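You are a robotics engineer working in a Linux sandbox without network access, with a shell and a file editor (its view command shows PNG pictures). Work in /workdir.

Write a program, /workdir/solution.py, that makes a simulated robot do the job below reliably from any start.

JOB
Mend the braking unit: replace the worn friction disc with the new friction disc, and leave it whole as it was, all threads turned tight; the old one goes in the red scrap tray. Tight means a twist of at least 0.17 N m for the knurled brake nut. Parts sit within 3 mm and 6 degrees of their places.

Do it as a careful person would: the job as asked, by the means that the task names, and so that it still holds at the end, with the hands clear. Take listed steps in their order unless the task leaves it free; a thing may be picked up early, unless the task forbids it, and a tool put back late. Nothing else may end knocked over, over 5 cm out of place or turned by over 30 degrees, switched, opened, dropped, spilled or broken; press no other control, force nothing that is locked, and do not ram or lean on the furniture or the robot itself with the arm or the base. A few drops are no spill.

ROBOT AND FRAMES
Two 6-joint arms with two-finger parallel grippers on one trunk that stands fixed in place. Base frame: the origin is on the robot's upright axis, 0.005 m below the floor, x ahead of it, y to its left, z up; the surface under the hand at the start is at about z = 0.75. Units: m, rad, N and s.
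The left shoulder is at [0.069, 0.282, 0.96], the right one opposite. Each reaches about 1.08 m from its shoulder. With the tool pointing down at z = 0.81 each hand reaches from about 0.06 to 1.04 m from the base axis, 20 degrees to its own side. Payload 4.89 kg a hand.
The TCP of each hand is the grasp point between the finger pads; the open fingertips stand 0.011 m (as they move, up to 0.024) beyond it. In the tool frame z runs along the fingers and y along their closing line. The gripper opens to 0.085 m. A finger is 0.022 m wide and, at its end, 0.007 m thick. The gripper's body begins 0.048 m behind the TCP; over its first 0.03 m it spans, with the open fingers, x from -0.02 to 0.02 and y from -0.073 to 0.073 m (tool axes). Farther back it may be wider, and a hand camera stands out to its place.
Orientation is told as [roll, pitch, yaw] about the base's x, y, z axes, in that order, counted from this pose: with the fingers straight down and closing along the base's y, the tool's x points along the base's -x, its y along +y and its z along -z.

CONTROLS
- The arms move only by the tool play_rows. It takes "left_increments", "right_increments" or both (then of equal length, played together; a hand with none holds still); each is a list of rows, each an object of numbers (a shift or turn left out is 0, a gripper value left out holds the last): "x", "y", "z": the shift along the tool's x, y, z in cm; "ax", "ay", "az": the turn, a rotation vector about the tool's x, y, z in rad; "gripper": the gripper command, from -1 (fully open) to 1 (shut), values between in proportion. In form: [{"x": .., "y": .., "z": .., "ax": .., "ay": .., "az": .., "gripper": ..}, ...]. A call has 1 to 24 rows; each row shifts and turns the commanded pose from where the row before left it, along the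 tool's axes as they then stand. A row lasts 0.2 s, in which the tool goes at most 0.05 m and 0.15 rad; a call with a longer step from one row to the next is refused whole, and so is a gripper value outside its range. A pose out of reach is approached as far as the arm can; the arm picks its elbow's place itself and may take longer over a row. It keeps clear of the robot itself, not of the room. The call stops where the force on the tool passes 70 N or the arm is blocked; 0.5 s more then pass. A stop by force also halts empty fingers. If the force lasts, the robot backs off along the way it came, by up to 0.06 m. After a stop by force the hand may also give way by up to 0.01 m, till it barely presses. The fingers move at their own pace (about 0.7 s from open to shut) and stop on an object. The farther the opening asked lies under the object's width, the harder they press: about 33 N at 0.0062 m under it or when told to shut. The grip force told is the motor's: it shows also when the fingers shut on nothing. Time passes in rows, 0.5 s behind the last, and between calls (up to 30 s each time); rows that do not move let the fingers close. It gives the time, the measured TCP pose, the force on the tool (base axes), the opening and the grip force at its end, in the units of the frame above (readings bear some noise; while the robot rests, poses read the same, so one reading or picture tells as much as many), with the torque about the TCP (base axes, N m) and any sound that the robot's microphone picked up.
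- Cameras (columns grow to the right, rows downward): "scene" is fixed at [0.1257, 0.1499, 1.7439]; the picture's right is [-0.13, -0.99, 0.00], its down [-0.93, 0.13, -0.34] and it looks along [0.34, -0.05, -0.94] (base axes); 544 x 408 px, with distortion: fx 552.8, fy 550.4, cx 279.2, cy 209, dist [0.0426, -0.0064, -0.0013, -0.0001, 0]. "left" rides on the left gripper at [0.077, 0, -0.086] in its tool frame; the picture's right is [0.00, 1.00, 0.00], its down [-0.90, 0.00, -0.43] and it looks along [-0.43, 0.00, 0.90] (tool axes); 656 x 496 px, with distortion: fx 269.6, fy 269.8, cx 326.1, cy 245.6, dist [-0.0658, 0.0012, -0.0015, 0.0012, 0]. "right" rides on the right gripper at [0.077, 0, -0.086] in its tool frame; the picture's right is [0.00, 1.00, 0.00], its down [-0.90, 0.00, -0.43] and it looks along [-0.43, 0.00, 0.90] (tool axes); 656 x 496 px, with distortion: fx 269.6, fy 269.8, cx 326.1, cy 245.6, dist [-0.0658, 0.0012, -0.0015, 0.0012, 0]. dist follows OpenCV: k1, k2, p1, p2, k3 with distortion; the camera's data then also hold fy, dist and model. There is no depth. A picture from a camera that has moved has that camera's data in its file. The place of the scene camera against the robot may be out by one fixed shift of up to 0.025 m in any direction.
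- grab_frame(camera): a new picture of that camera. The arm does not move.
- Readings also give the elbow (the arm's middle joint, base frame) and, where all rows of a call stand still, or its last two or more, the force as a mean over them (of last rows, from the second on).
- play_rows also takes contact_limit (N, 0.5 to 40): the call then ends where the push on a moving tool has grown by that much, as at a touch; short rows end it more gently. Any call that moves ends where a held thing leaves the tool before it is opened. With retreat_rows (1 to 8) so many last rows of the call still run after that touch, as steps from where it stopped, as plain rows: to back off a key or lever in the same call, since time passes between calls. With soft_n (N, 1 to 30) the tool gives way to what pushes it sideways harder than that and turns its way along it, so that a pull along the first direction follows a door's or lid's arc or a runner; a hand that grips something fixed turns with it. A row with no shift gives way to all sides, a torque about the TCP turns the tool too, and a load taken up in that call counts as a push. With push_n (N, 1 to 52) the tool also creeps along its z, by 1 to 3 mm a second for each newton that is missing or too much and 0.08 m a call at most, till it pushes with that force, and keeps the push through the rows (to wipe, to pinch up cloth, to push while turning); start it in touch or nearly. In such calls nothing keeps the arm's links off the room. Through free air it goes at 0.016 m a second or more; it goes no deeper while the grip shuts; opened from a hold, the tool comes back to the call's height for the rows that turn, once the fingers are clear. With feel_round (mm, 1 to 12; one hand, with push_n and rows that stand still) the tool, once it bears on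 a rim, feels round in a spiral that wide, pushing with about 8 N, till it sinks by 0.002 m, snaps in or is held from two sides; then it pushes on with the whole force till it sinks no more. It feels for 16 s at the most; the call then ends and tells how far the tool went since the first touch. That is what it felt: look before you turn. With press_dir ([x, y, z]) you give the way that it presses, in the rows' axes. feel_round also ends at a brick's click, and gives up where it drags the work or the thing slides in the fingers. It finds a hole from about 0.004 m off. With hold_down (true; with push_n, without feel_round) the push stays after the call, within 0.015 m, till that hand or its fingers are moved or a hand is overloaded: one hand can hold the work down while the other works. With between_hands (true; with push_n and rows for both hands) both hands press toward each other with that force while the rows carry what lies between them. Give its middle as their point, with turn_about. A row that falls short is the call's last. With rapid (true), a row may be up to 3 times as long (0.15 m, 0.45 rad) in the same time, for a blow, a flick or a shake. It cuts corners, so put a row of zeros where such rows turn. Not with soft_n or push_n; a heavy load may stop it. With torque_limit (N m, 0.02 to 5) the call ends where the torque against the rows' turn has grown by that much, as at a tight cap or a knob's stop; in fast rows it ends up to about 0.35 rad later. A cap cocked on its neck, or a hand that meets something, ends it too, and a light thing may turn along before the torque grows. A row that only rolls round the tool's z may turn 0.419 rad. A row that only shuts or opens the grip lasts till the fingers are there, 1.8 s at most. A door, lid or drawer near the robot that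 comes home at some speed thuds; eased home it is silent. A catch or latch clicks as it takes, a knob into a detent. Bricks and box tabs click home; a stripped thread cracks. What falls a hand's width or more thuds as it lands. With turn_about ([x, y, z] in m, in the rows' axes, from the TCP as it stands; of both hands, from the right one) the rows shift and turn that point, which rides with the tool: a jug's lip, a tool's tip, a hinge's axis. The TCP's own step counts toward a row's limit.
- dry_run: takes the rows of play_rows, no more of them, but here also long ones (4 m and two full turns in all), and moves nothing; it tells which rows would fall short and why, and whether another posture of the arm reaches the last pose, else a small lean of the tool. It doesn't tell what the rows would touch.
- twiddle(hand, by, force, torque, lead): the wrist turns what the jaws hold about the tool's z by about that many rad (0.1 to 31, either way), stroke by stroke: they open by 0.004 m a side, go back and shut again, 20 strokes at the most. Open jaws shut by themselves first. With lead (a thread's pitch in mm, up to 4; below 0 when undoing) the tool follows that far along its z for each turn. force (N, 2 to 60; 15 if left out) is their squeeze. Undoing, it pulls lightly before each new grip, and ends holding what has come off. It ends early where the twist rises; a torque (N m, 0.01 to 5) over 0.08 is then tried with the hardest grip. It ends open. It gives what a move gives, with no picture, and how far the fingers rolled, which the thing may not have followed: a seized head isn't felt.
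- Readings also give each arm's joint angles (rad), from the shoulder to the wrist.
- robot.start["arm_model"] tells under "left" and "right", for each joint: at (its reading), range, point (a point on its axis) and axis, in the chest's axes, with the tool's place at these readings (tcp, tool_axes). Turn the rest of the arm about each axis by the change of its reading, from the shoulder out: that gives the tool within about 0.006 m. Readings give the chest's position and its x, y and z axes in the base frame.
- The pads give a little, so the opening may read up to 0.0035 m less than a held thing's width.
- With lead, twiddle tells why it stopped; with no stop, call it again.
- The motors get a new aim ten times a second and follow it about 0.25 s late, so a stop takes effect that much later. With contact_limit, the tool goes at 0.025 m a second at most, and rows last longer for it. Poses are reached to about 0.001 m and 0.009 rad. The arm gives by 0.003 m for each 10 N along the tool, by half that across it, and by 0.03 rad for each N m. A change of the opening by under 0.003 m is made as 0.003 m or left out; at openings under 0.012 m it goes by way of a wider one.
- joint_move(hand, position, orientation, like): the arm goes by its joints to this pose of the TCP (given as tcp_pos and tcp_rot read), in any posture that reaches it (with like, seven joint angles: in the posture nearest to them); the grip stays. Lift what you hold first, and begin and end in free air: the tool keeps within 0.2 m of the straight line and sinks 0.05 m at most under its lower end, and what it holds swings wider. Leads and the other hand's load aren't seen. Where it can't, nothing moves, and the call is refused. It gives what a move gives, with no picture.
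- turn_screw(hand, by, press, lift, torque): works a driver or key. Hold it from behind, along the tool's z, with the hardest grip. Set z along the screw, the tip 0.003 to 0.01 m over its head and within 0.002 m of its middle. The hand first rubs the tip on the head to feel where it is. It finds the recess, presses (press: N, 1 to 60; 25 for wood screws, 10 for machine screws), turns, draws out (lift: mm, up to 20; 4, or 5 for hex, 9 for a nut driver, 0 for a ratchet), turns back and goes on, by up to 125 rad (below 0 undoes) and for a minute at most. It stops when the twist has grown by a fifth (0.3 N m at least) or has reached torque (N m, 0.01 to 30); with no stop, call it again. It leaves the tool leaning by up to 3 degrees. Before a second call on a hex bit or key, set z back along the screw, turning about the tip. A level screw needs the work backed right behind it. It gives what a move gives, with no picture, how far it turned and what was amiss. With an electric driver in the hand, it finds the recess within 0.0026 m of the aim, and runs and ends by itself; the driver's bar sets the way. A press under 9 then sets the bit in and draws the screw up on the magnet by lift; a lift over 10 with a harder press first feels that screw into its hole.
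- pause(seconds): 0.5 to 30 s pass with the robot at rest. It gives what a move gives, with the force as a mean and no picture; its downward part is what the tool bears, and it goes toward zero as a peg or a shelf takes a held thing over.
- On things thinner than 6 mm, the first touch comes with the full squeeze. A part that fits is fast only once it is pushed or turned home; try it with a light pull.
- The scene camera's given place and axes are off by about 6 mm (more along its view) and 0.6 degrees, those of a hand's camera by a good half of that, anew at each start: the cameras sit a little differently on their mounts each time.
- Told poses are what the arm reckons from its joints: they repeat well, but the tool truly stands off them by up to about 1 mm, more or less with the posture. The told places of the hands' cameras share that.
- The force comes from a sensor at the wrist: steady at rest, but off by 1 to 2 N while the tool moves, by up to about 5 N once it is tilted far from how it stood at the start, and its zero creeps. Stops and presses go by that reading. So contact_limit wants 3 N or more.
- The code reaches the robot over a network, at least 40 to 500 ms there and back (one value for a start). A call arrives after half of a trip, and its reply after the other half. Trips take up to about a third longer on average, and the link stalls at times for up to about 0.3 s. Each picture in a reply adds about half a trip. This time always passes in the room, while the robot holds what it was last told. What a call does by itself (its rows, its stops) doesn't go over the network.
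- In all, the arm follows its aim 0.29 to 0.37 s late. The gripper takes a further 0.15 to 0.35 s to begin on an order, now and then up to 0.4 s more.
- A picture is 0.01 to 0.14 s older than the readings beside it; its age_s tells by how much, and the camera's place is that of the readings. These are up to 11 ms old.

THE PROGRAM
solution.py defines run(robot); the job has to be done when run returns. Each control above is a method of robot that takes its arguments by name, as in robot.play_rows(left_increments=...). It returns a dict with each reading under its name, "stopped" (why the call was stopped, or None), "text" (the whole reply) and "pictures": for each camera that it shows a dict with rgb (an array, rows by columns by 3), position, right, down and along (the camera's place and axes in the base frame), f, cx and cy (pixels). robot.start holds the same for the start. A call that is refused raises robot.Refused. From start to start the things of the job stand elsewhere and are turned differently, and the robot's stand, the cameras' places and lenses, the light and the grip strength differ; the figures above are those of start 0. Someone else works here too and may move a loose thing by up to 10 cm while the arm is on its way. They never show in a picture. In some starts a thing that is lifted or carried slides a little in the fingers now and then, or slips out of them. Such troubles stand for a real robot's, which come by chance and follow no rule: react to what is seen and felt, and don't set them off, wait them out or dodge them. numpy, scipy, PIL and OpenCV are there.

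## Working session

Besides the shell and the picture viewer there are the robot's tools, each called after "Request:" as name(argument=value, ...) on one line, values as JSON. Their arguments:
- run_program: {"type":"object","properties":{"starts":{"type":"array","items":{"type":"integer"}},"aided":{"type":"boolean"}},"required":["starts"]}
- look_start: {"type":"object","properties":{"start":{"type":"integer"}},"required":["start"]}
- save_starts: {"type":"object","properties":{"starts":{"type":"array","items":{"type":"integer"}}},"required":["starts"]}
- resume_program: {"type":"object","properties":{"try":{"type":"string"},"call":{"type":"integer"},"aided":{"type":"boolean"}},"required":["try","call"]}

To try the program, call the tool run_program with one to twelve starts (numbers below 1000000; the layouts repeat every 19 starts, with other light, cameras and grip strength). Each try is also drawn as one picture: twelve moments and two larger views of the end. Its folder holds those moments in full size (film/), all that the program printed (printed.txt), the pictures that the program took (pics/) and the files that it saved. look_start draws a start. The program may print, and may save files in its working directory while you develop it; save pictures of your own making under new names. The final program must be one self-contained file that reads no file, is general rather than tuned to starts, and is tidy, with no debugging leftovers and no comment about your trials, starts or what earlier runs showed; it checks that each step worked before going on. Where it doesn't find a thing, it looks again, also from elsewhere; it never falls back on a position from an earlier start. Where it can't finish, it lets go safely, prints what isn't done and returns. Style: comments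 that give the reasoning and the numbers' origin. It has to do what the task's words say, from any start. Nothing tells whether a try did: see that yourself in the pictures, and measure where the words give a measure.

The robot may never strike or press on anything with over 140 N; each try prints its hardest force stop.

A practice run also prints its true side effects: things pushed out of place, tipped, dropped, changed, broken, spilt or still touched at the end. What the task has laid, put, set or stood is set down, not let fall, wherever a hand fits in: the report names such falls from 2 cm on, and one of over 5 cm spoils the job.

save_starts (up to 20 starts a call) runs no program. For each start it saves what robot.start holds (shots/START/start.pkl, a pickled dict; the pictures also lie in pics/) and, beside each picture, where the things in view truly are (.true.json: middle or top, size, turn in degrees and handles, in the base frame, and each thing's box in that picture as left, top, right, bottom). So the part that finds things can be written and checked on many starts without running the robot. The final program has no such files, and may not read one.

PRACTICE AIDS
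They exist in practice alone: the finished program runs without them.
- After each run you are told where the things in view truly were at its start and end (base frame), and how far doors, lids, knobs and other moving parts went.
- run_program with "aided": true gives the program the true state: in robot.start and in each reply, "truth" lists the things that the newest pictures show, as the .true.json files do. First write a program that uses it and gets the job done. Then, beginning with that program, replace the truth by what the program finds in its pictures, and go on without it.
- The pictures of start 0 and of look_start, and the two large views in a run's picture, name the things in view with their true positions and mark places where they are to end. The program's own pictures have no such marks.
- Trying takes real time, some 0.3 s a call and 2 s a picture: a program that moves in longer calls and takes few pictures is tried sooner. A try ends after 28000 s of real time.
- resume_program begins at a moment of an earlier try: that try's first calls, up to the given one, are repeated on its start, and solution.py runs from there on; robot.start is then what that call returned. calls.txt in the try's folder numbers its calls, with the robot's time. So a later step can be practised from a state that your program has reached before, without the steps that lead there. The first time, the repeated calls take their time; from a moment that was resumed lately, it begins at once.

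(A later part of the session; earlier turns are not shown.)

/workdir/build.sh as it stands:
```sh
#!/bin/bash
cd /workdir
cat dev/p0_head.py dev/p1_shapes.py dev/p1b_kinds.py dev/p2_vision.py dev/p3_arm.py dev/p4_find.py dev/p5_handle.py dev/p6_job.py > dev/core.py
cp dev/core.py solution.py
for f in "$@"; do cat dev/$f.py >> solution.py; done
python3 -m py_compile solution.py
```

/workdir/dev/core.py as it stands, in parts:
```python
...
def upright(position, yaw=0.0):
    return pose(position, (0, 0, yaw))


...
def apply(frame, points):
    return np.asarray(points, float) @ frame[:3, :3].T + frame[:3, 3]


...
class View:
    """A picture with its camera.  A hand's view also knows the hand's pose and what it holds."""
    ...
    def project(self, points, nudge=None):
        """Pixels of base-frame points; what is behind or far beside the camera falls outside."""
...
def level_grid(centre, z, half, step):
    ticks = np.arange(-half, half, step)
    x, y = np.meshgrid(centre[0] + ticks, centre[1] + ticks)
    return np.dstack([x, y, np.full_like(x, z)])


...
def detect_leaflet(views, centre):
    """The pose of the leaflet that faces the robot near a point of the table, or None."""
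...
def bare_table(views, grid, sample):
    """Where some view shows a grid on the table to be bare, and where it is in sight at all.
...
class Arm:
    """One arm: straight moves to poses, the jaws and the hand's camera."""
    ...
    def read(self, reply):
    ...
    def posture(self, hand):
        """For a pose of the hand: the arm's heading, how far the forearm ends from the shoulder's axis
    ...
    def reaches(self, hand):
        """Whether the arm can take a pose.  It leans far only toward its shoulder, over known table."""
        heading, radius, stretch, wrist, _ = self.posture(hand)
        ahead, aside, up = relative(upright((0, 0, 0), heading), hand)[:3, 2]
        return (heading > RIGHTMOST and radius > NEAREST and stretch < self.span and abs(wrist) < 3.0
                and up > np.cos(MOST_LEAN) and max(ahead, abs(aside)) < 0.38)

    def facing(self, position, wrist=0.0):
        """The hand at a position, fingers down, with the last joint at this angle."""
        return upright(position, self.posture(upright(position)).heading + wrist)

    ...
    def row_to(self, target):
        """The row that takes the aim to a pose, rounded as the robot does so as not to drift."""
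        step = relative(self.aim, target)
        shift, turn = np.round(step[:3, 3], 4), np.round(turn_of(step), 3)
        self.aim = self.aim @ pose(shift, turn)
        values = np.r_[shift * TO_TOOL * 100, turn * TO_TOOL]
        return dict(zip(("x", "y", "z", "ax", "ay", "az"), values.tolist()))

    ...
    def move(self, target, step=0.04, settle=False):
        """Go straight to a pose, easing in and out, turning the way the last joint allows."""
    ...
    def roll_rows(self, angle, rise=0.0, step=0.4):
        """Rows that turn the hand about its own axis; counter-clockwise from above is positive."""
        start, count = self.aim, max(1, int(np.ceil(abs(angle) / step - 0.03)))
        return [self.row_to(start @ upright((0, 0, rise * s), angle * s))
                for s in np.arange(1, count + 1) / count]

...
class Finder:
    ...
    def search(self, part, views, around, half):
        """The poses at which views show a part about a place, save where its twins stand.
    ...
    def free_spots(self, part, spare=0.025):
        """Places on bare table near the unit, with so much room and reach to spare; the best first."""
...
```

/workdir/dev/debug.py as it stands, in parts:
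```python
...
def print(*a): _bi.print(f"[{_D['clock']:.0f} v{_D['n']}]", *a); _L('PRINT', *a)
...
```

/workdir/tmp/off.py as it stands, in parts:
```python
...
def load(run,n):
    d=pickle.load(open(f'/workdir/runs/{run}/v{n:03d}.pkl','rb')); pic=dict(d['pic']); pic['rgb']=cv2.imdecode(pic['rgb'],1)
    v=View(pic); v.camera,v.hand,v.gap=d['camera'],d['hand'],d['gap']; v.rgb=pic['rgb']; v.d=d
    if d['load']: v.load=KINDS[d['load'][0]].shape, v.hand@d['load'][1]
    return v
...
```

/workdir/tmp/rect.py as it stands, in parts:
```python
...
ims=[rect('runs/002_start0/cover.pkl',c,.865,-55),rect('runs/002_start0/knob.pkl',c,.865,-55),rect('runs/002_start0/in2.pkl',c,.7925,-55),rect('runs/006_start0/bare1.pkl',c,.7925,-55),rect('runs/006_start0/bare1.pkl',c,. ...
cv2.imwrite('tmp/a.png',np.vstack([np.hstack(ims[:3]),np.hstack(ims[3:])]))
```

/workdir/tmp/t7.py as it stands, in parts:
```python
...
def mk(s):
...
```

```bash
cd /workdir && cat dev/p2_vision.py; cat dev/p1_shapes.py; python3 - <<'E'
import json,glob,numpy as np
for f in sorted(glob.glob('/workdir/runs/028_start169/pics/*_left.json'))[:-62]:
    d=json.load(open(f))
    print(f[-13:-10], np.round(d['position'],2), end='; ')
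E
```

```text
# ---------------------------------------------------------------------------------------- vision

SEEN = 0.55     # the share of an outline that has to be found; chance gives about a quarter


class View:
    """A picture with its camera.  A hand's view also knows the hand's pose and what it holds."""

    def __init__(self, picture):
        self.image = cv2.GaussianBlur(np.asarray(picture["rgb"], np.float32), (0, 0), 0.7)
        self.camera = pose(picture["position"], Rotation.from_matrix(
            np.c_[picture["right"], picture["down"], picture["along"]]).as_rotvec())
        self.focal = np.array([picture["f"], picture.get("fy", picture["f"])])
        self.centre = np.array([picture["cx"], picture["cy"]])
        self.distortion = picture.get("dist", np.zeros(5))
        self.hand = self.gap = self.load = None

    def project(self, points, nudge=None):
        """Pixels of base-frame points; what is behind or far beside the camera falls outside."""
        camera = self.camera if nudge is None else self.camera @ nudge
        local = (points - camera[:3, 3]) @ camera[:3, :3]
        x, y = (local[:, :2] / np.maximum(local[:, 2:], 1e-3)).T
        k1, k2, p1, p2, k3 = self.distortion
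        r2 = x * x + y * y
        gain = 1 + r2 * (k1 + r2 * (k2 + r2 * k3))
        pixels = np.c_[x * gain + 2 * p1 * x * y + p2 * (r2 + 2 * x * x),
                       y * gain + 2 * p2 * x * y + p1 * (r2 + 2 * y * y)] * self.focal + self.centre
        pixels[(local[:, 2] < 0.01) | (r2 > 4)] = -1000
        return pixels

    def sample(self, pixels):
        return cv2.remap(self.image, pixels.astype(np.float32), None, cv2.INTER_LINEAR,
                         borderMode=cv2.BORDER_REPLICATE)

    def shows(self, points, past_load=True):
        """Which points lie in the picture, not behind the gripper nor behind what it holds."""
        pixels = self.project(points)
        size = np.array(self.image.shape[1::-1])
        shown = np.all((pixels > 3) & (pixels < size - 4), axis=1)
        if self.hand is None:
            return shown
        to_hand = np.linalg.inv(self.hand)
        local, eye = apply(to_hand, points), apply(to_hand, self.camera[:3, 3])
        # Follow each ray through the fingers' two sides; 30 mm over the TCP the palm begins.
        for side in (FINGER_HALF_WIDTH, -FINGER_HALF_WIDTH):
            share = np.clip((side - local[:, 0]) / (eye[0] - local[:, 0] + 1e-9), 0, 1)
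            x, y, z = (local + share[:, None] * (eye - local)).T
            outward, above_tip = np.abs(y) - self.gap / 2, z + fingertip(self.gap)
            finger = (above_tip > -0.001) & (outward > -0.0008) & (outward < thickness(above_tip) + 0.002)
            shown &= ~((np.abs(x) < FINGER_HALF_WIDTH + 1e-4) & (finger | (z > 0.03)))
        if past_load and self.load is not None:
            shape, frame = self.load
            to_load = np.linalg.inv(frame)
            shown &= ~shape.hides(apply(to_load, points), apply(to_load, self.camera[:3, 3]))
        return shown

    def plan(self, grid):
        """The colours at a grid of base-frame points, and which of them are in sight."""
        points = grid.reshape(-1, 3)
        colours = self.sample(self.project(points).reshape(*grid.shape[:2], 2))
        return colours, self.shows(points).reshape(grid.shape[:2])

    def edges(self, shape, frame, reach, held):
        """Look `reach` pixels to both sides of each visible outline sample for an edge.

        Gives the samples' numbers, the edges' pixels, the outline's normals in the picture, and
        how far off each edge lies (infinite where there is none).
        """
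        index, outward = shape.outline(relative(frame, self.camera)[:3, 3])
        shown = self.shows(apply(frame, shape.points[index]), past_load=not held)
        index, outward = index[shown], outward[shown]
        if len(index) == 0:
            return index, np.zeros((0, 2)), np.zeros((0, 2)), np.zeros(0)
        pixels, ahead, outside = (self.project(apply(frame, shape.points[index] + 1e-4 * way))
                                  for way in (0, shape.tangents[index], outward))
        along = (ahead - pixels) / (np.linalg.norm(ahead - pixels, axis=1, keepdims=True) + 1e-12)
        normal = along[:, ::-1] * (1, -1)
        normal *= np.sign(((outside - pixels) * normal).sum(1))[:, None]

        offsets = np.arange(-reach - 0.5, reach + 0.75, 0.5)
        line = pixels[:, None] + offsets[:, None] * normal[:, None]
        across = (self.sample(line - normal[:, None]) - self.sample(line + normal[:, None])) / 2
        lengthwise = (self.sample(line - along[:, None]) - self.sample(line + along[:, None])) / 2
        tints = shape.tints[index, None]
        size = np.linalg.norm(across, axis=2)
        strength = np.where(tints.any(axis=2), (across * tints).sum(2), size)

        # An edge is a peak of the gradient that stands over the grain (3 grey levels a pixel) and
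        # runs the outline's way.  The root keeps a strong neighbour from outbidding a near edge.
        before, middle, after = strength[:, :-2], strength[:, 1:-1], strength[:, 2:]
        aligned = (np.linalg.norm(lengthwise, axis=2) < 0.7 * size)[:, 1:-1]
        peaks = (middle >= before) & (middle > after) & (middle > 3) & aligned
        merit = peaks * np.sqrt(np.abs(middle)) * np.exp(-0.5 * (offsets[1:-1] / reach) ** 2)
        best = np.arange(len(index)), merit.argmax(1)
        bend = np.minimum(before[best] - 2 * middle[best] + after[best], -1e-6)
        offset = offsets[1:-1][best[1]] + np.clip(0.25 * (before[best] - after[best]) / bend, -0.5, 0.5)
        return index, pixels + offset[:, None] * normal, normal, np.where(peaks[best], offset, np.inf)


def match(shape, frame, views, held=False, reach=1.0, doubt=0):
    """The share of the visible outline that has an edge within `reach` pixels of its place.

    `doubt` adds so many misses to each view, which favours a pose that explains more edges.
    """
    offsets = np.concatenate([view.edges(shape, frame, reach, held)[3] for view in views])
    count = max(len(offsets) + doubt * len(views), 0.3 * np.sum(shape.facing > 0))
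    return float(np.sum(np.abs(offsets) < reach) / count)


def fit_with_camera(shape, frame, views, freedom, camera_freedom, axes=np.eye(3), held=False,
                    reaches=(7, 5, 3, 2, 1.5, 1.5)):
    """Move a shape, and the camera on its mount, till the outlines lie on the edges in the views.

    `freedom` is how far the shape may be expected to shift and turn along and about `axes`, and
    `camera_freedom` the same for the camera.  Gives the shape's pose and the camera's correction.
    """
    scale = np.r_[freedom, camera_freedom]
    free = np.flatnonzero(scale)
    pivot = apply(frame, (0, 0, shape.points[:, 2].max()))

    def unpack(values):
        full = np.zeros(12)
        full[free] = values * scale[free]
        moved = pose(pivot + axes @ full[:3], axes @ full[3:6]) @ pose(-pivot) @ frame
        return moved, pose(full[6:9], full[9:])

    def misses(values, found):
        moved, nudge = unpack(values)
        return np.concatenate([
            ((view.project(apply(moved, shape.points[index]), nudge) - pixels) * normal).sum(1)
            for view, (index, pixels, normal) in zip(views, found)])

    values = np.zeros(len(free))
    for reach in reaches:
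        moved, nudge = unpack(values)
        found = []
        for view in views:
            # Nudging the camera is the same as moving the shape the opposite way before it.
            seen = view.camera @ relative(view.camera @ nudge, moved)
            *columns, offset = view.edges(shape, seen, reach, held)
            found.append([column[np.isfinite(offset)] for column in columns])
        for _ in range(3):
            miss = misses(values, found)
            slopes = np.array([(misses(values + step, found) - miss) / 1e-3
                               for step in 1e-3 * np.eye(len(free))])
            weighted = slopes / (1 + (miss / (0.3 * reach)) ** 2)   # Cauchy: stray edges fade out
            values -= np.linalg.solve(weighted @ slopes.T + np.eye(len(free)), weighted @ miss + values)
    return unpack(values)


def fit(shape, frame, views, freedom, **options):
    return fit_with_camera(shape, frame, views, freedom, np.zeros(6), **options)[0]


def level_grid(centre, z, half, step):
    ticks = np.arange(-half, half, step)
    x, y = np.meshgrid(centre[0] + ticks, centre[1] + ticks)
    return np.dstack([x, y, np.full_like(x, z)])


def patch_score(kind, colours, shown, step):
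    """How well a patch of the kind's colour and size stands out at each place of a plan."""
    size = int((1.3 * kind.radius + 0.01) / step)
    radii = np.hypot(*np.mgrid[-size:size + 1, -size:size + 1]) * step
    inside, around = radii < kind.radius, (radii > 1.15 * kind.radius + 0.004) & (radii < size * step)
    likely = (kind.colour(colours) * shown).astype(np.float32)
    return cv2.filter2D(likely, -1, inside / inside.sum() - around / around.sum())


def rim_score(kind, colours, shown, step, squashes):
    """How much of a rim of the kind's size runs round each place of a plan.

    Bare metal mirrors the room and has no colour of its own.  Edges are compared by twice their
    angle, so that light on dark counts like dark on light; a tilted rim is a squashed circle.
    """
    slopes = sum(cv2.Sobel(colours, -1, *way, scale=1 / 8) * unit for way, unit in (((1, 0), 1), ((0, 1), 1j)))
    edges = (slopes ** 2).sum(2)
    edges = edges * shown / (np.abs(edges) + 50)
    size = int(kind.radius / step) + 2
    y, x = np.mgrid[-size:size + 1, -size:size + 1] * step
    scores = []
    for squash in squashes:
        for turn in np.exp(1j * np.arange(0, np.pi, np.pi / 6 if squash < 1 else np.pi)):
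            place = (x + 1j * y) / turn
            weight = np.exp(-((np.hypot(place.real, place.imag / squash) - kind.radius) / step) ** 2)
            wanted = np.exp(2j * np.angle((place.real + 1j * place.imag / squash ** 2) * turn))
            scores.append(sum(cv2.filter2D(part(edges).astype(np.float32), -1, part(wanted) * weight / weight.sum())
                              for part in (np.real, np.imag)))
    return np.max(scores, axis=0)


def proposals(kind, views, zone, tumbled):
    """Likely places of a thing's middle in a zone: a centre, a half width and heights over that.

    Of several views two have to agree, which rules out the pictures on the standing leaflet.
    """
    (x, y, z), half, rises = zone
    step = 0.003
    rate = patch_score
    if kind.colour is grey:
        rate = partial(rim_score, squashes=(1, 0.88, 0.76, 0.62) if tumbled else (1,))
    grids = np.array([level_grid((x, y), z + kind.middle[2] + rise, half, step) for rise in rises])
    score = np.array([np.sort([rate(kind, *view.plan(grid), step) for view in views], axis=0)[-2:][0]
                      for grid in grids])
    for _ in range(10 if tumbled else 6):
        best = np.unravel_index(score.argmax(), score.shape)
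        if score[best] < 0.15:
            return
        yield grids[best]
        score[np.linalg.norm((grids - grids[best]) * (1, 1, 0.4), axis=3) < 0.01 + 0.3 * kind.radius] = 0


def attitudes(steepest):
    """Turns that point a thing's axis to all sides, half a radian apart, up to this tilt."""
    for tilt in np.arange(0, min(steepest, np.pi) + 0.01, np.pi / 6):
        for way in np.linspace(0, 2 * np.pi, 1 + int(4 * np.pi * np.sin(tilt)), endpoint=False):
            yield tilt * np.cos(way), tilt * np.sin(way), 0


def refine(kind, frame, views, loose):
    """The pose near a guess that fits the views best; a loose thing may also rise and tilt.

    The round outlines go first, as they look alike at any turn; of the turns that look alike in
    all outlines, the one nearest to the guess is taken.
    """
    freedom = [0.02, 0.02, 0.01 * loose, 0.2 * loose, 0.2 * loose, 0.2]
    if kind.rounds:
        frame = fit(kind.rounds, frame, views, freedom)
    if kind.period:
        turns = [frame @ upright((0, 0, 0), turn)
                 for turn in np.arange(-kind.period / 2, kind.period / 2, 0.05)]
        reach = 2.0 if kind.rounds else 7.0
        frame = max(turns, key=lambda turned: match(kind.shape, turned, views, reach=reach))
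        frame = fit(kind.shape, frame, views, freedom, reaches=(2 * reach, reach, 2, 1.5, 1.5))
    if loose:
        # The tilt is the least sure figure: a thing that fits about as well at rest is at rest.
        rest = min(kind.rests, key=lambda tilt: abs(tilt - tilt_of(frame)))
        middle = apply(frame, kind.middle)
        level = fit(kind.shape, pose(middle, tipping(frame, rest)) @ pose(-middle) @ frame, views,
                    [0.02, 0.02, 0.01, 0, 0, 0.2], reaches=(3, 2, 1.5))
        if match(kind.shape, level, views) > match(kind.shape, frame, views) - 0.06:
            return level
    return frame


def is_seen(kind, frame, views):
    """Whether two of the views, or the only one, show such outlines with such a colour inside."""
    inside = apply(frame, ring(0.7 * kind.radius, kind.middle[2], count=24)[:, :3])
    votes = [match(kind.shape, frame, [view]) > SEEN
             and kind.colour(view.sample(view.project(inside)[None])).mean() > 0.4 for view in views]
    return sum(votes) >= min(2, len(views))


def detect(kind, views, zones, yaw=0.0, loose=True, tumbled=False):
    """The poses of the things of a kind in some zones, the best seen first.

    A thing that has tumbled may lean on something, by up to 65 degrees from a way it would rest.
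    """
    def merit(frame, reach=1.0):
        return match(kind.shape, frame, views, reach=reach, doubt=30)

    steepest = max(kind.rests) + 1.13 if tumbled else 0.5
    found = []
    for place in (place for zone in zones for place in proposals(kind, views, zone, tumbled)):
        guesses = [pose(place, turn) @ upright(-kind.middle, yaw) for turn in attitudes(steepest)]
        if kind.rounds:
            guesses = [fit(kind.rounds, guess, views, [0.02, 0.02, 0.005 * loose, 0, 0, 0], reaches=(9, 5))
                       for guess in guesses]
        guesses = sorted(guesses, key=partial(merit, reach=2.0))[-4:]
        found += [frame for frame in (refine(kind, guess, views, loose) for guess in guesses)
                  if is_seen(kind, frame, views) and tilt_of(frame) < steepest
                  and abs(apply(frame, kind.middle)[2] - place[2]) < 0.015 + 0.7 * kind.radius]
    if found and tumbled:   # the two ends of a round part look much alike
        found.append(refine(kind, max(found, key=merit) @ pose(kind.height * UP, (np.pi, 0, 0)), views, loose))
    distinct = []
    for frame in sorted(found, key=merit, reverse=True):
        middle = apply(frame, kind.middle)
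        if all(np.linalg.norm(apply(other, kind.middle) - middle) > 1.5 * kind.radius for other in distinct):
            distinct.append(frame)
    return distinct


def detect_leaflet(views, centre):
    """The pose of the leaflet that faces the robot near a point of the table, or None."""
    def merit(frame, reach=2.0):
        return match(LEAFLET.shape, frame, views, reach=reach, doubt=30)

    zone = centre, 0.5, (PICTURE_HEIGHT,)
    guesses = [upright(place, yaw) @ pose(turn=(LEAFLET_SLOPE, 0, 0)) for view in views
               for place in proposals(LEAFLET, [view], zone, False) for yaw in np.arange(-np.pi, 0, 0.05)]
    frames = [fit(LEAFLET.shape, guess, views, [0.02, 0.02, 0.005, 0, 0, 0.2], reaches=(12, 9, 7, 5, 3, 2))
              for guess in sorted(guesses, key=partial(merit, reach=7.0))[-6:]]
    # Set on the wrong red picture, half of the outline still fits.
    return max((frame for frame in frames if match(LEAFLET.shape, frame, views, reach=2.0) > 0.62),
               key=merit, default=None)


def bare_table(views, grid, sample):
    """Where some view shows a grid on the table to be bare, and where it is in sight at all.

    Bare table is smooth, and has the hue that prevails in a sample of the grid.
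    """
    plans = [view.plan(grid) for view in views]
    table = np.median(np.vstack([colours[shown & sample] for colours, shown in plans]), axis=0)
    bare = []
    for colours, shown in plans:
        hue = np.linalg.norm(shares(colours) - shares(table), axis=2)
        light = colours.sum(2) / table.sum()
        rough = cv2.morphologyEx(light, cv2.MORPH_GRADIENT, np.ones((3, 3), np.uint8))
        bare.append(shown & (hue < 0.04) & (light > 0.5) & (rough < 0.14))
    return np.any(bare, axis=0), np.any([shown for _, shown in plans], axis=0)


# ---------------------------------------------------------------------------------------- shapes
# Sizes (m) are the parts' own, measured with the jaws and in calibrated pictures.

# How the colour inside an outline differs from the colour outside it, as RGB weights.
ANY = (0, 0, 0)
DARKER = (-0.58, -0.58, -0.58)
GREENER = (0, 1, 0)
BLUER = (0, 0, 1)
REDDER = (0.82, -0.41, -0.41)
YELLOWER = (0.55, 0.25, -0.8)


def ring(radius, z, tint=ANY, at=(0, 0), count=48, facing=1):
    """Samples of a circle, one a row: point, outward normal, tint, facing.

    `facing` is 1 for the rim of a top face, -1 for that of an underside, and 0 on a smooth flank.
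    """
    angles = (np.arange(count) + 0.5) * 2 * np.pi / count
    normals = np.c_[np.cos(angles), np.sin(angles), np.zeros(count)]
    return np.c_[normals * radius + (*at, z), normals, np.tile((*tint, facing), (count, 1))]


def flank(radius, foot, top, tint=ANY, count=5):
    """Samples all over a cylinder's side; those on its skyline serve as outline."""
    heights = foot + (np.arange(count) + 0.5) * (top - foot) / count
    return np.vstack([ring(radius, z, tint, facing=0) for z in heights])


def polygon(corners, z, tint=ANY, spacing=0.004, facing=1):
    """Samples of a counter-clockwise polygon, keeping off the corners, which pictures blur."""
    corners = np.array(corners, float)
    rows = []
    for a, b in zip(corners, np.roll(corners, -1, axis=0)):
        length = np.linalg.norm(b - a)
        along = (b - a) / length
        for s in np.linspace(0.0014, length - 0.0014, max(3, round(length / spacing))):
            rows.append([*(a + along * s), z, along[1], -along[0], 0, *tint, facing])
    return np.array(rows)


def rectangle(half_x, half_y, y=0.0):
    return [(half_x, y - half_y), (half_x, y + half_y), (-half_x, y + half_y), (-half_x, y - half_y)]


def on_circle(radius, count):
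    """Points spaced evenly round a circle, the first on the y axis."""
    angles = np.pi / 2 + np.arange(count) * 2 * np.pi / count
    return radius * np.c_[np.cos(angles), np.sin(angles)]


def distances(points, solids, frame):
    """How far points lie outside of solids that stand in a frame.

    A solid is a cylinder (x, y, radius, foot, top); two half widths more make it a rounded box.
    """
    points = apply(np.linalg.inv(frame), points)
    result = np.inf
    for x, y, radius, foot, top, *half in solids:
        outside = np.abs(points[:, :2] - (x, y)) - (half or 0)
        beside = np.linalg.norm(np.maximum(outside, 0), axis=1) + np.minimum(outside.max(1), 0) - radius
        over = np.maximum(foot - points[:, 2], points[:, 2] - top)
        result = np.minimum(result, np.where(np.minimum(beside, over) > 0, np.hypot(beside, over),
                                             np.maximum(beside, over)))
    return result


class Shape:
    """Outlines to look for, and the cylinders (x, y, radius, foot, top) that can hide them."""

    def __init__(self, outlines, solids):
        self.points, self.normals, self.tints, self.facing = np.hsplit(np.vstack(outlines), (3, 6, 9))
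        self.tangents = np.where(self.facing, np.cross(UP, self.normals), UP)
        self.solids = solids

    def outline(self, eye):
        """The samples that show as edges to an eye in the shape's frame, and their ways outward."""
        rays = eye - self.points
        rays /= np.linalg.norm(rays, axis=1, keepdims=True)
        skyline = np.abs((rays * self.normals).sum(1)) < np.pi / 48 * np.hypot(rays[:, 0], rays[:, 1])
        end_on = np.abs((rays * self.tangents).sum(1)) > 0.93
        index = np.flatnonzero((skyline | (self.facing[:, 0] != 0)) & ~end_on)
        index = index[~self.hides(self.points[index], eye)]
        turned_away = (self.facing != 0) & (self.facing * rays[:, 2:] < 0.1)
        outward = np.where(turned_away, self.facing * UP, self.normals)
        if abs(rays[:, 2].mean()) < 0.6:
            # Faces seen at a glancing angle mirror the room; only the silhouette is sure to show.
            index = index[~self.hides((self.points + 0.001 * outward - 0.05 * rays)[index], eye)]
        return index, outward[index]

    def hides(self, points, eye):
        """Which points are hidden from the eye by this shape; both in the shape's frame."""
        rays = eye - points
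        rise = np.where(np.abs(rays[:, 2]) < 1e-9, 1e-9, rays[:, 2])
        hidden = np.zeros(len(points), bool)
        for x, y, radius, foot, top, *_ in self.solids:
            a, b = (foot - points[:, 2]) / rise, (top - points[:, 2]) / rise
            enter, leave = np.maximum(np.minimum(a, b), 0), np.maximum(a, b)
            start = points[:, :2] - (x, y)
            nearest = -(start * rays[:, :2]).sum(1) / ((rays[:, :2] ** 2).sum(1) + 1e-12)
            nearest = np.clip(nearest, enter, leave)[:, None]
            miss = np.linalg.norm(start + nearest * rays[:, :2], axis=1)
            hidden |= (leave > 1e-4) & (miss < radius - 0.0002)
        return hidden


class Box(Shape):
    """A box of one colour shows only where it ends: at the rims of its far walls and the feet of its near ones."""

    def outline(self, eye):
        index = np.flatnonzero(self.facing[:, 0] * ((eye - self.points) * self.normals).sum(1) < 0)
        return index, self.normals[index]
000 [0.59 0.36 1.15]; 004 [0.32 0.09 1.16]; 008 [0.46 0.16 1.09]; 012 [0.43 0.1  1.01]; 015 [0.31 0.1  1.01]; 018 [ 0.35 -0.02  1.01]; 021 [ 0.31 -0.07  1.09]; 025 [0.31 0.1  1.01]; 034 [0.43 0.1  1.15]; 037 [0.31 0.1  1.15]; 040 [ 0.35 -0.02  1.15]; 044 [0.48 0.23 1.15]; 046 [0.48 0.33 1.15]; 050 [0.45 0.32 1.01]; 053 [0.36 0.37 1.01]; 055 [0.41 0.46 1.01]; 060 [ 0.23 -0.14  1.15]; 062 [ 0.27 -0.1   1.15]; 066 [ 0.58 -0.15  1.01]; 069 [ 0.48 -0.15  1.01]; 071 [ 0.48 -0.26  1.01]; 075 [0.26 0.13 1.15]; 079 [0.31 0.1  1.01]; 090 [0.44 0.23 0.96]; 099 [0.31 0.1  0.98]; 102 [0.26 0.13 1.15]; 106 [0.3  0.04 0.98]; 137 [0.3  0.24 0.9 ]; 144 [0.26 0.13 1.15]; 149 [ 0.37 -0.02  0.98]; 178 [ 0.28 -0.05  0.9 ]; 185 [0.26 0.13 1.15]; 189 [0.39 0.13 0.98]; 218 [ 0.29 -0.16  0.9 ]; 224 [0.26 0.13 1.15]; 229 [0.31 0.1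  0.98]; 238 [0.33 0.46 0.9 ]; 247 [ 0.48 -0.26  0.98]; 250 [ 0.48 -0.15  0.98]; 252 [ 0.58 -0.15  0.98]; 255 [0.31 0.1  0.98]; 263 [ 0.48 -0.15  0.99]; 265 [ 0.48 -0.15  0.9 ]; 273 [ 0.48 -0.26  0.98]; 275 [ 0.48 -0.15  0.98]; 277 [ 0.58 -0.15  0.98]; 279 [0.31 0.1  0.98]; 281 [0.41 0.46 0.98]; 284 [0.36 0.37 0.98]; 286 [0.45 0.32 0.98]; 290 [0.36 0.37 0.9 ]; 
```

```bash
cd /workdir && cat > dev/probe.py <<'E'


import pickle, re
def run(robot):
    arm = Arm(robot, 'left')
    arm.move(arm.facing((0.45, 0.0, 0.95)), settle=True)
    home = arm.aim
    out = []
    for z in (0.78, 0.895, 1.07):
        for x in np.arange(0.20, 0.47, 0.04):
            for y in np.arange(0.45, -0.5, -0.05):
                h = arm.facing((x, y, z))
                p = arm.posture(h)
                if p.heading < -1.35 or p.radius < 0.10 or (x > 0.33 and y > -0.15):
                    continue
                res = []
                for sgn in (-1, 1):
                    arm.aim = home
                    rows = [arm.row_to(h)] + arm.roll_rows(sgn * 3.0, step=0.3)
                    try: t = robot.dry_run(left_increments=rows)['text']
                    except robot.Refused as e: t = 'REFUSED ' + str(e)
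                    res.append(t)
                out.append((x, y, z, p.heading, p.radius, res))
    pickle.dump(out, open('map.pkl', 'wb'))
    print(len(out))
E
./build.sh probe
```

```text
(no output)
```

Request:
resume_program(try="028_start169", call=438)

```text
start 169: the program ran to its end; ended at 1261 s after 493 calls; force stops 0; side effects: none; picture: runs/031_start169/film.png
truly, at the start (base frame, m): braking unit middle [0.374, 0.056, 0.793], turned -75.0 degrees; new friction disc middle [0.436, 0.394, 0.766], turned -175.0 degrees; red brake cover middle [0.374, 0.056, 0.837], turned -75.0 degrees; red scrap tray top [0.534, -0.205, 0.752], turned -93.0 degrees; brake leaflet middle [0.697, 0.158, 0.88], turned -96.0 degrees; red scrap tray middle [0.534, -0.205, 0.76], turned -93.0 degrees; spares board middle [0.488, 0.382, 0.752], turned -107.0 degrees
truly, at the end (base frame, m): 
246
```

```bash
cd /workdir && python3 - <<'E'
import pickle,re,numpy as np,collections
out=pickle.load(open('runs/031_start169/map.pkl','rb'))
c=collections.Counter()
for o in out:
    for t in o[-1]:
        for m in re.findall(r'the arm would [a-z ]+|joint[a-z ]+',t): c[m]+=1
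print(c)
k=0
for o in out:
    if any('every' not in t for t in o[-1]):
        k+=1
        if k%12==1: print(np.round(o[:5],2),o[-1])
E
```

```text
Counter({'the arm would meet the other arm': 73, 'joint ': 34, 'the arm would meet the robot': 28})
[ 0.2   0.2   0.78 -0.46  0.12] ["left hand would fall short: row 1, 2, 3, 4, 5, 6, 7, 8, 9, 10, 11 (row 1: the arm would meet the robot's body; short by 0.011 m and 0.0 rad; no clear posture reaches the last pose from here; it does with the tool turned by [0.244, -0.087, 0.0] rad about the base axes)", "left hand would fall short: row 1, 2, 3, 4, 5, 6, 7, 8, 9, 10, 11 (row 1: the arm would meet the robot's body; short by 0.011 m and 0.0 rad; no clear posture reaches the last pose from here; it does with the tool turned by [-0.262, -0.052, 0.0] rad about the base axes)"]
[ 0.2  -0.4   0.78 -1.24  0.72] ['left hand would fall short: row 1, 2, 3, 4, 5, 6, 7, 8, 9, 10, 11 (row 1: the arm would meet the other arm; short by 0.174 m and 0.227 rad; no clear posture reaches the last pose from here)', 'left hand would fall short: row 1, 2, 3, 4, 5, 6, 7, 8, 9, 10, 11 (row 1: the arm would meet the other arm; short by 0.174 m and 0.227 rad; no clear posture reaches the last pose from here)']
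[ 0.28 -0.45  0.78 -1.17  0.79] ['left hand would fall short: row 1, 2, 3, 4, 5, 6, 7, 8, 9, 10, 11 (row 1: the arm would meet the other arm; short by 0.068 m and 0.07 rad; no clear posture reaches the last pose from here; it does with the tool turned by [-0.506, 0.122, 0.0] rad about the base axes)', 'left hand would fall short: row 1, 2, 3, 4, 5, 6, 7, 8, 9, 10, 11 (row 1: the arm would meet the other arm; short by 0.068 m and 0.07 rad; no clear posture reaches the last pose from here; it does with the tool turned by [-0.454, 0.262, 0.0] rad about the base axes)']
[ 0.2  -0.45  0.9  -1.26  0.77] ['left hand would fall short: row 1, 2, 3, 4, 5, 6, 7, 8, 9, 10, 11 (row 1: the arm would meet the other arm; short by 0.2 m and 0.262 rad; no clear posture reaches the last pose from here)', 'left hand would fall short: row 1, 2, 3, 4, 5, 6, 7, 8, 9, 10, 11 (row 1: the arm would meet the other arm; short by 0.2 m and 0.262 rad; no clear posture reaches the last pose from here)']
[ 0.32 -0.3   0.9  -1.05  0.65] ['every row is in reach', 'left hand would fall short: row 4, 5, 6, 7, 8, 9, 10, 11 (row 4: the arm would meet the other arm; short by 0.0 m and 0.07 rad; another posture of the arm reaches the last pose)']
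[ 0.28 -0.45  1.07 -1.17  0.79] ['left hand would fall short: row 1, 2, 3, 4, 5, 6, 7, 8, 9, 10, 11 (row 1: joint 3 at its end (1 is at the shoulder); short by 0.052 m and 0.052 rad; no clear posture reaches the last pose from here; it does with the tool turned by [-0.454, -0.262, 0.0] rad about the base axes)', 'left hand would fall short: row 1, 2, 3, 4, 5, 6, 7, 8, 9, 10, 11 (row 1: joint 3 at its end (1 is at the shoulder); short by 0.052 m and 0.052 rad; no clear posture reaches the last pose from here; it does with the tool turned by [-0.506, -0.14, 0.0] rad about the base axes)']
```

```bash
cd /workdir && cat > tmp/t51.py <<'E'
__name__='x'
exec(open('/workdir/tmp/t7.py').read())
import re
j,_=mk(0); arm=j.arm
out=pickle.load(open('runs/031_start169/map.pkl','rb'))
for z in (0.78,0.895,1.07):
    print('z',z)
    for x in sorted({o[0] for o in out}):
        line=f'{x:.2f} '
        for y in np.arange(0.45,-0.5,-0.05):
            o=[o for o in out if abs(o[0]-x)+abs(o[1]-y)+abs(o[2]-z)<1e-6]
            if not o: line+='       '; continue
            o=o[0]; s=''
            for t in o[-1]:
                m=re.search(r'\(row (\d+): (.*?);',t)
                s+=' . ' if not m else f"{int(m[1]):2d}"+('A' if 'other' in m[2] else 'B' if 'body' in m[2] else 'J')
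            line+=s+('|' if arm.reaches(arm.facing((x,y,z))) else '#')
        print(line)
print('     '+''.join(f'{y:6.2f} ' for y in np.arange(0.45,-0.5,-0.05)))
rb=j.idle_arm.base; print(rb,arm.base)
for o in out:
    for sg,t in zip((-1,1),o[-1]):
        m=re.search(r'\(row (\d+): (.*?); short by ([\d.]+) m and ([\d.]+) rad',t)
        if m and int(m[1])>1:
            w=sg*((int(m[1])-1)*0.3-float(m[4])); h=arm.facing(o[:3],w); c=apply(h,(-0.08,0,0.095))
            print(np.round(o[:4],2),round(w,2),m[2][19:],c,'d',round(np.hypot(*(c-rb)[:2]),3),arm.reaches(h))
E
python3 tmp/t51.py
```

```text
z 0.78
0.20                                     1B 1B# 2B 6B| 2B 7B| 1B 1B| 1B 1B| 1B 1B| 1B 1B# 1B 1B# 1B 1B# 1A 1A# 1A 1A# 1A 1A# 1A 1A# 1A 1A#
0.24                              1B 1B# .  . # .  . | .  . | .  . | .  . | .  . | .  . | .  . | .  . # 1A 1A# 1A 1A# 1A 1A# 1A 1A# 1A 1A#
0.28                       1B 1B# .  . # .  . | .  . | .  . | .  . | .  . | .  . | .  . | .  . | .  . | .  . # .  4A# 1A 1A# 1A 1A# 1A 1A#
0.32  1B 1B# 1B 1B# 2B 2B# .  . # .  . | .  . | .  . | .  . | .  . | .  . | .  . | .  . | .  . | .  . | .  . | .  . | .  . # .  . # .  . #
0.36                                                                                             .  . | .  . | .  . | .  . | .  . # .  . #
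0.40                                                                                             .  . | .  . | .  . | .  . | .  . | 1J 1J#
0.44                                                                                             .  . | .  . | .  . | .  . | .  . | 1J 1J#
z 0.895
0.20                                     .  . # .  . | .  . | .  . | .  . | .  . | .  . # .  7A# 1A 1A# 1A 1A# 1A 1A# 1A 1A# 1A 1A# 1A 1A#
0.24                              .  . # .  . # .  . | .  . | .  . | .  . | .  . | .  . | .  . | 1A 1A# 1A 1A# 1A 1A# 1A 1A# 1A 1A# 1A 1A#
0.28                       .  . # .  . # .  . | .  . | .  . | .  . | .  . | .  . | .  . | .  . | .  6A| 1A 1A# 1A 1A# 1A 1A# 4A 2A# .  . #
0.32  .  . # .  . # .  . # .  . # .  . | .  . | .  . | .  . | .  . | .  . | .  . | .  . | .  . | .  . | .  . | .  4A| .  . # .  . # .  . #
0.36                                                                                             .  . | .  . | .  . | .  . | .  . # 1J 1J#
0.40                                                                                             .  . | .  . | .  . | .  . | .  . | 1J 1J#
0.44                                                                                             .  . | .  . | .  . | .  . | .  . # 1J 1J#
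z 1.07
0.20                                     .  . # .  . | .  . | .  . | .  . | .  . | .  . # .  . # .  6A# 1A 1A# 1A 1A# 1A 1A# 1A 1A# 1J 1J#
0.24                              .  . # .  . # .  . | .  . | .  . | .  . | .  . | .  . | .  . | .  . # .  . # 1A 1A# .  . # .  . # 1J 1J#
0.28                       .  . # .  . # .  . | .  . | .  . | .  . | .  . | .  . | .  . | .  . | .  . | .  . # .  . # .  . # .  . # 1J 1J#
0.32  .  . # .  . # .  . # .  . # .  . | .  . | .  . | .  . | .  . | .  . | .  . | .  . | .  . | .  . | .  . | .  . | .  . # 1J 1J# 1J 1J#
0.36                                                                                             .  . | .  . | .  . | .  . | 1J 1J# 1J 1J#
0.40                                                                                             .  . | .  . | .  . | .  . | 1J 1J# 1J 1J#
0.44                                                                                             .  . | .  . | .  . | 1J 1J# 1J 1J# 1J 1J#
       0.45   0.40   0.35   0.30   0.25   0.20   0.15   0.10   0.05   0.00  -0.05  -0.10  -0.15  -0.20  -0.25  -0.30  -0.35  -0.40  -0.45 
[ 0.0601 -0.42    0.9601] [0.0601 0.42   0.9601]
[ 0.2   0.15  0.78 -0.64] -0.06 the robot's body [0.1384 0.2011 0.875 ] d 0.626 True
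[ 0.2   0.15  0.78 -0.64] 1.32 the robot's body [0.1382 0.0992 0.875 ] d 0.525 True
[ 0.2   0.1   0.78 -0.76] 0.01 the robot's body [0.1415 0.1546 0.875 ] d 0.58 True
[ 0.2   0.1   0.78 -0.76] 1.45 the robot's body [0.1381 0.0493 0.875 ] d 0.476 True
[ 0.28 -0.3   0.78 -1.1 ] 0.81 the other arm [ 0.2032 -0.2777  0.875 ] d 0.202 False
[0.32 0.35 0.78 0.26] -0.07 the robot's body [0.2414 0.3353 0.875 ] d 0.777 False
[0.32 0.35 0.78 0.26] 0.07 the robot's body [0.2443 0.324  0.875 ] d 0.766 False
[ 0.2  -0.15  0.9  -1.1 ] 1.73 the other arm [ 0.1354 -0.1971  0.99  ] d 0.235 False
[ 0.28 -0.2   0.9  -1.02] 1.26 the other arm [ 0.2021 -0.2183  0.99  ] d 0.247 True
[ 0.28 -0.4   0.9  -1.15] -0.64 the other arm [ 0.2973 -0.3219  0.99  ] d 0.257 False
[ 0.28 -0.4   0.9  -1.15] 0.04 the other arm [ 0.2446 -0.3283  0.99  ] d 0.206 False
[ 0.32 -0.3   0.9  -1.05] 0.83 the other arm [ 0.2419 -0.2827  0.99  ] d 0.228 True
[ 0.2  -0.2   1.07 -1.14] 1.15 the other arm [ 0.12   -0.2012  1.165 ] d 0.227 False
```

```bash
cd /workdir && cat > tmp/t52.py <<'E'
__name__='x'
exec(open('/workdir/tmp/t7.py').read())
def pic(run,n,j,gap=0.03):
    d=json.load(open(f'/workdir/runs/{run}/pics/{n:03d}_left.json')); d['rgb']=cv2.imread(f'/workdir/runs/{run}/pics/{n:03d}_left.png')[...,::-1]
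    v=View(d); v.hand=v.camera@np.linalg.inv(j.arm.told_mount); v.gap=gap; v.rgb=d['rgb']; return v
run='028_start169'
j,T=mk(17); j.table=0.748; j.unit=upright((0.374,0.056,j.table),np.radians(-75))
j.leaflet=detect_leaflet([pic(run,n,j,0) for n in (34,37,40)],j.unit[:3,3]); print(j.leaflet[:3,3])
for p,xy in ((j.cover,(0.51,0.22)),(j.nuts[0],(0.38,0.22)),(j.nuts[1],(0.33,-0.11)),(j.tray,(0.534,-0.205)),(j.new,(0.436,0.394))):
    p.frame=upright((*xy,j.table)); j.fitted.discard(p)
j.overviews=[pic(run,185,j)]
spots=j.free_spots(j.nuts[2]); print(np.array(spots)[:,:2].T)
v=j.overviews[0]; im=cv2.resize(v.rgb[...,::-1],None,fx=2,fy=2)
for k,p in enumerate(v.project(np.array(spots))): cv2.putText(im,str(k),tuple((p*2).astype(int).tolist()),0,0.5,(0,0,255),1)
grid=level_grid(j.unit[:3,3],j.table,0.55,0.004); fu=np.linalg.norm(grid[...,:2]-j.unit[:2,3],axis=2)
known,_=bare_table(j.overviews,grid,(fu>0.1)&(fu<0.17))
for p in v.project(grid[known][::3]): cv2.circle(im,tuple((p*2).astype(int).tolist()),0,(0,255,0))
cv2.imwrite('tmp/a.png',im)
E
python3 tmp/t52.py
```

```text
[0.6476 0.1839 0.8253]
[[ 0.332  0.332  0.364  0.332  0.36   0.368  0.332  0.3    0.36   0.332  0.3    0.36   0.328  0.3    0.36   0.328  0.356  0.544  0.3    0.4    0.576  0.508  0.404  0.3    0.436  0.468  0.608  0.392
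   0.356  0.296  0.352  0.392  0.304  0.292  0.328  0.284]
 [-0.174 -0.206 -0.162 -0.238 -0.194  0.282 -0.27  -0.166 -0.226 -0.302 -0.198 -0.258 -0.334 -0.23  -0.29  -0.366 -0.322  0.494 -0.262  0.282  0.486  0.502  0.506 -0.294  0.51   0.51   0.47   0.478
  -0.354 -0.326 -0.386  0.534 -0.386 -0.358 -0.406 -0.41 ]]
```

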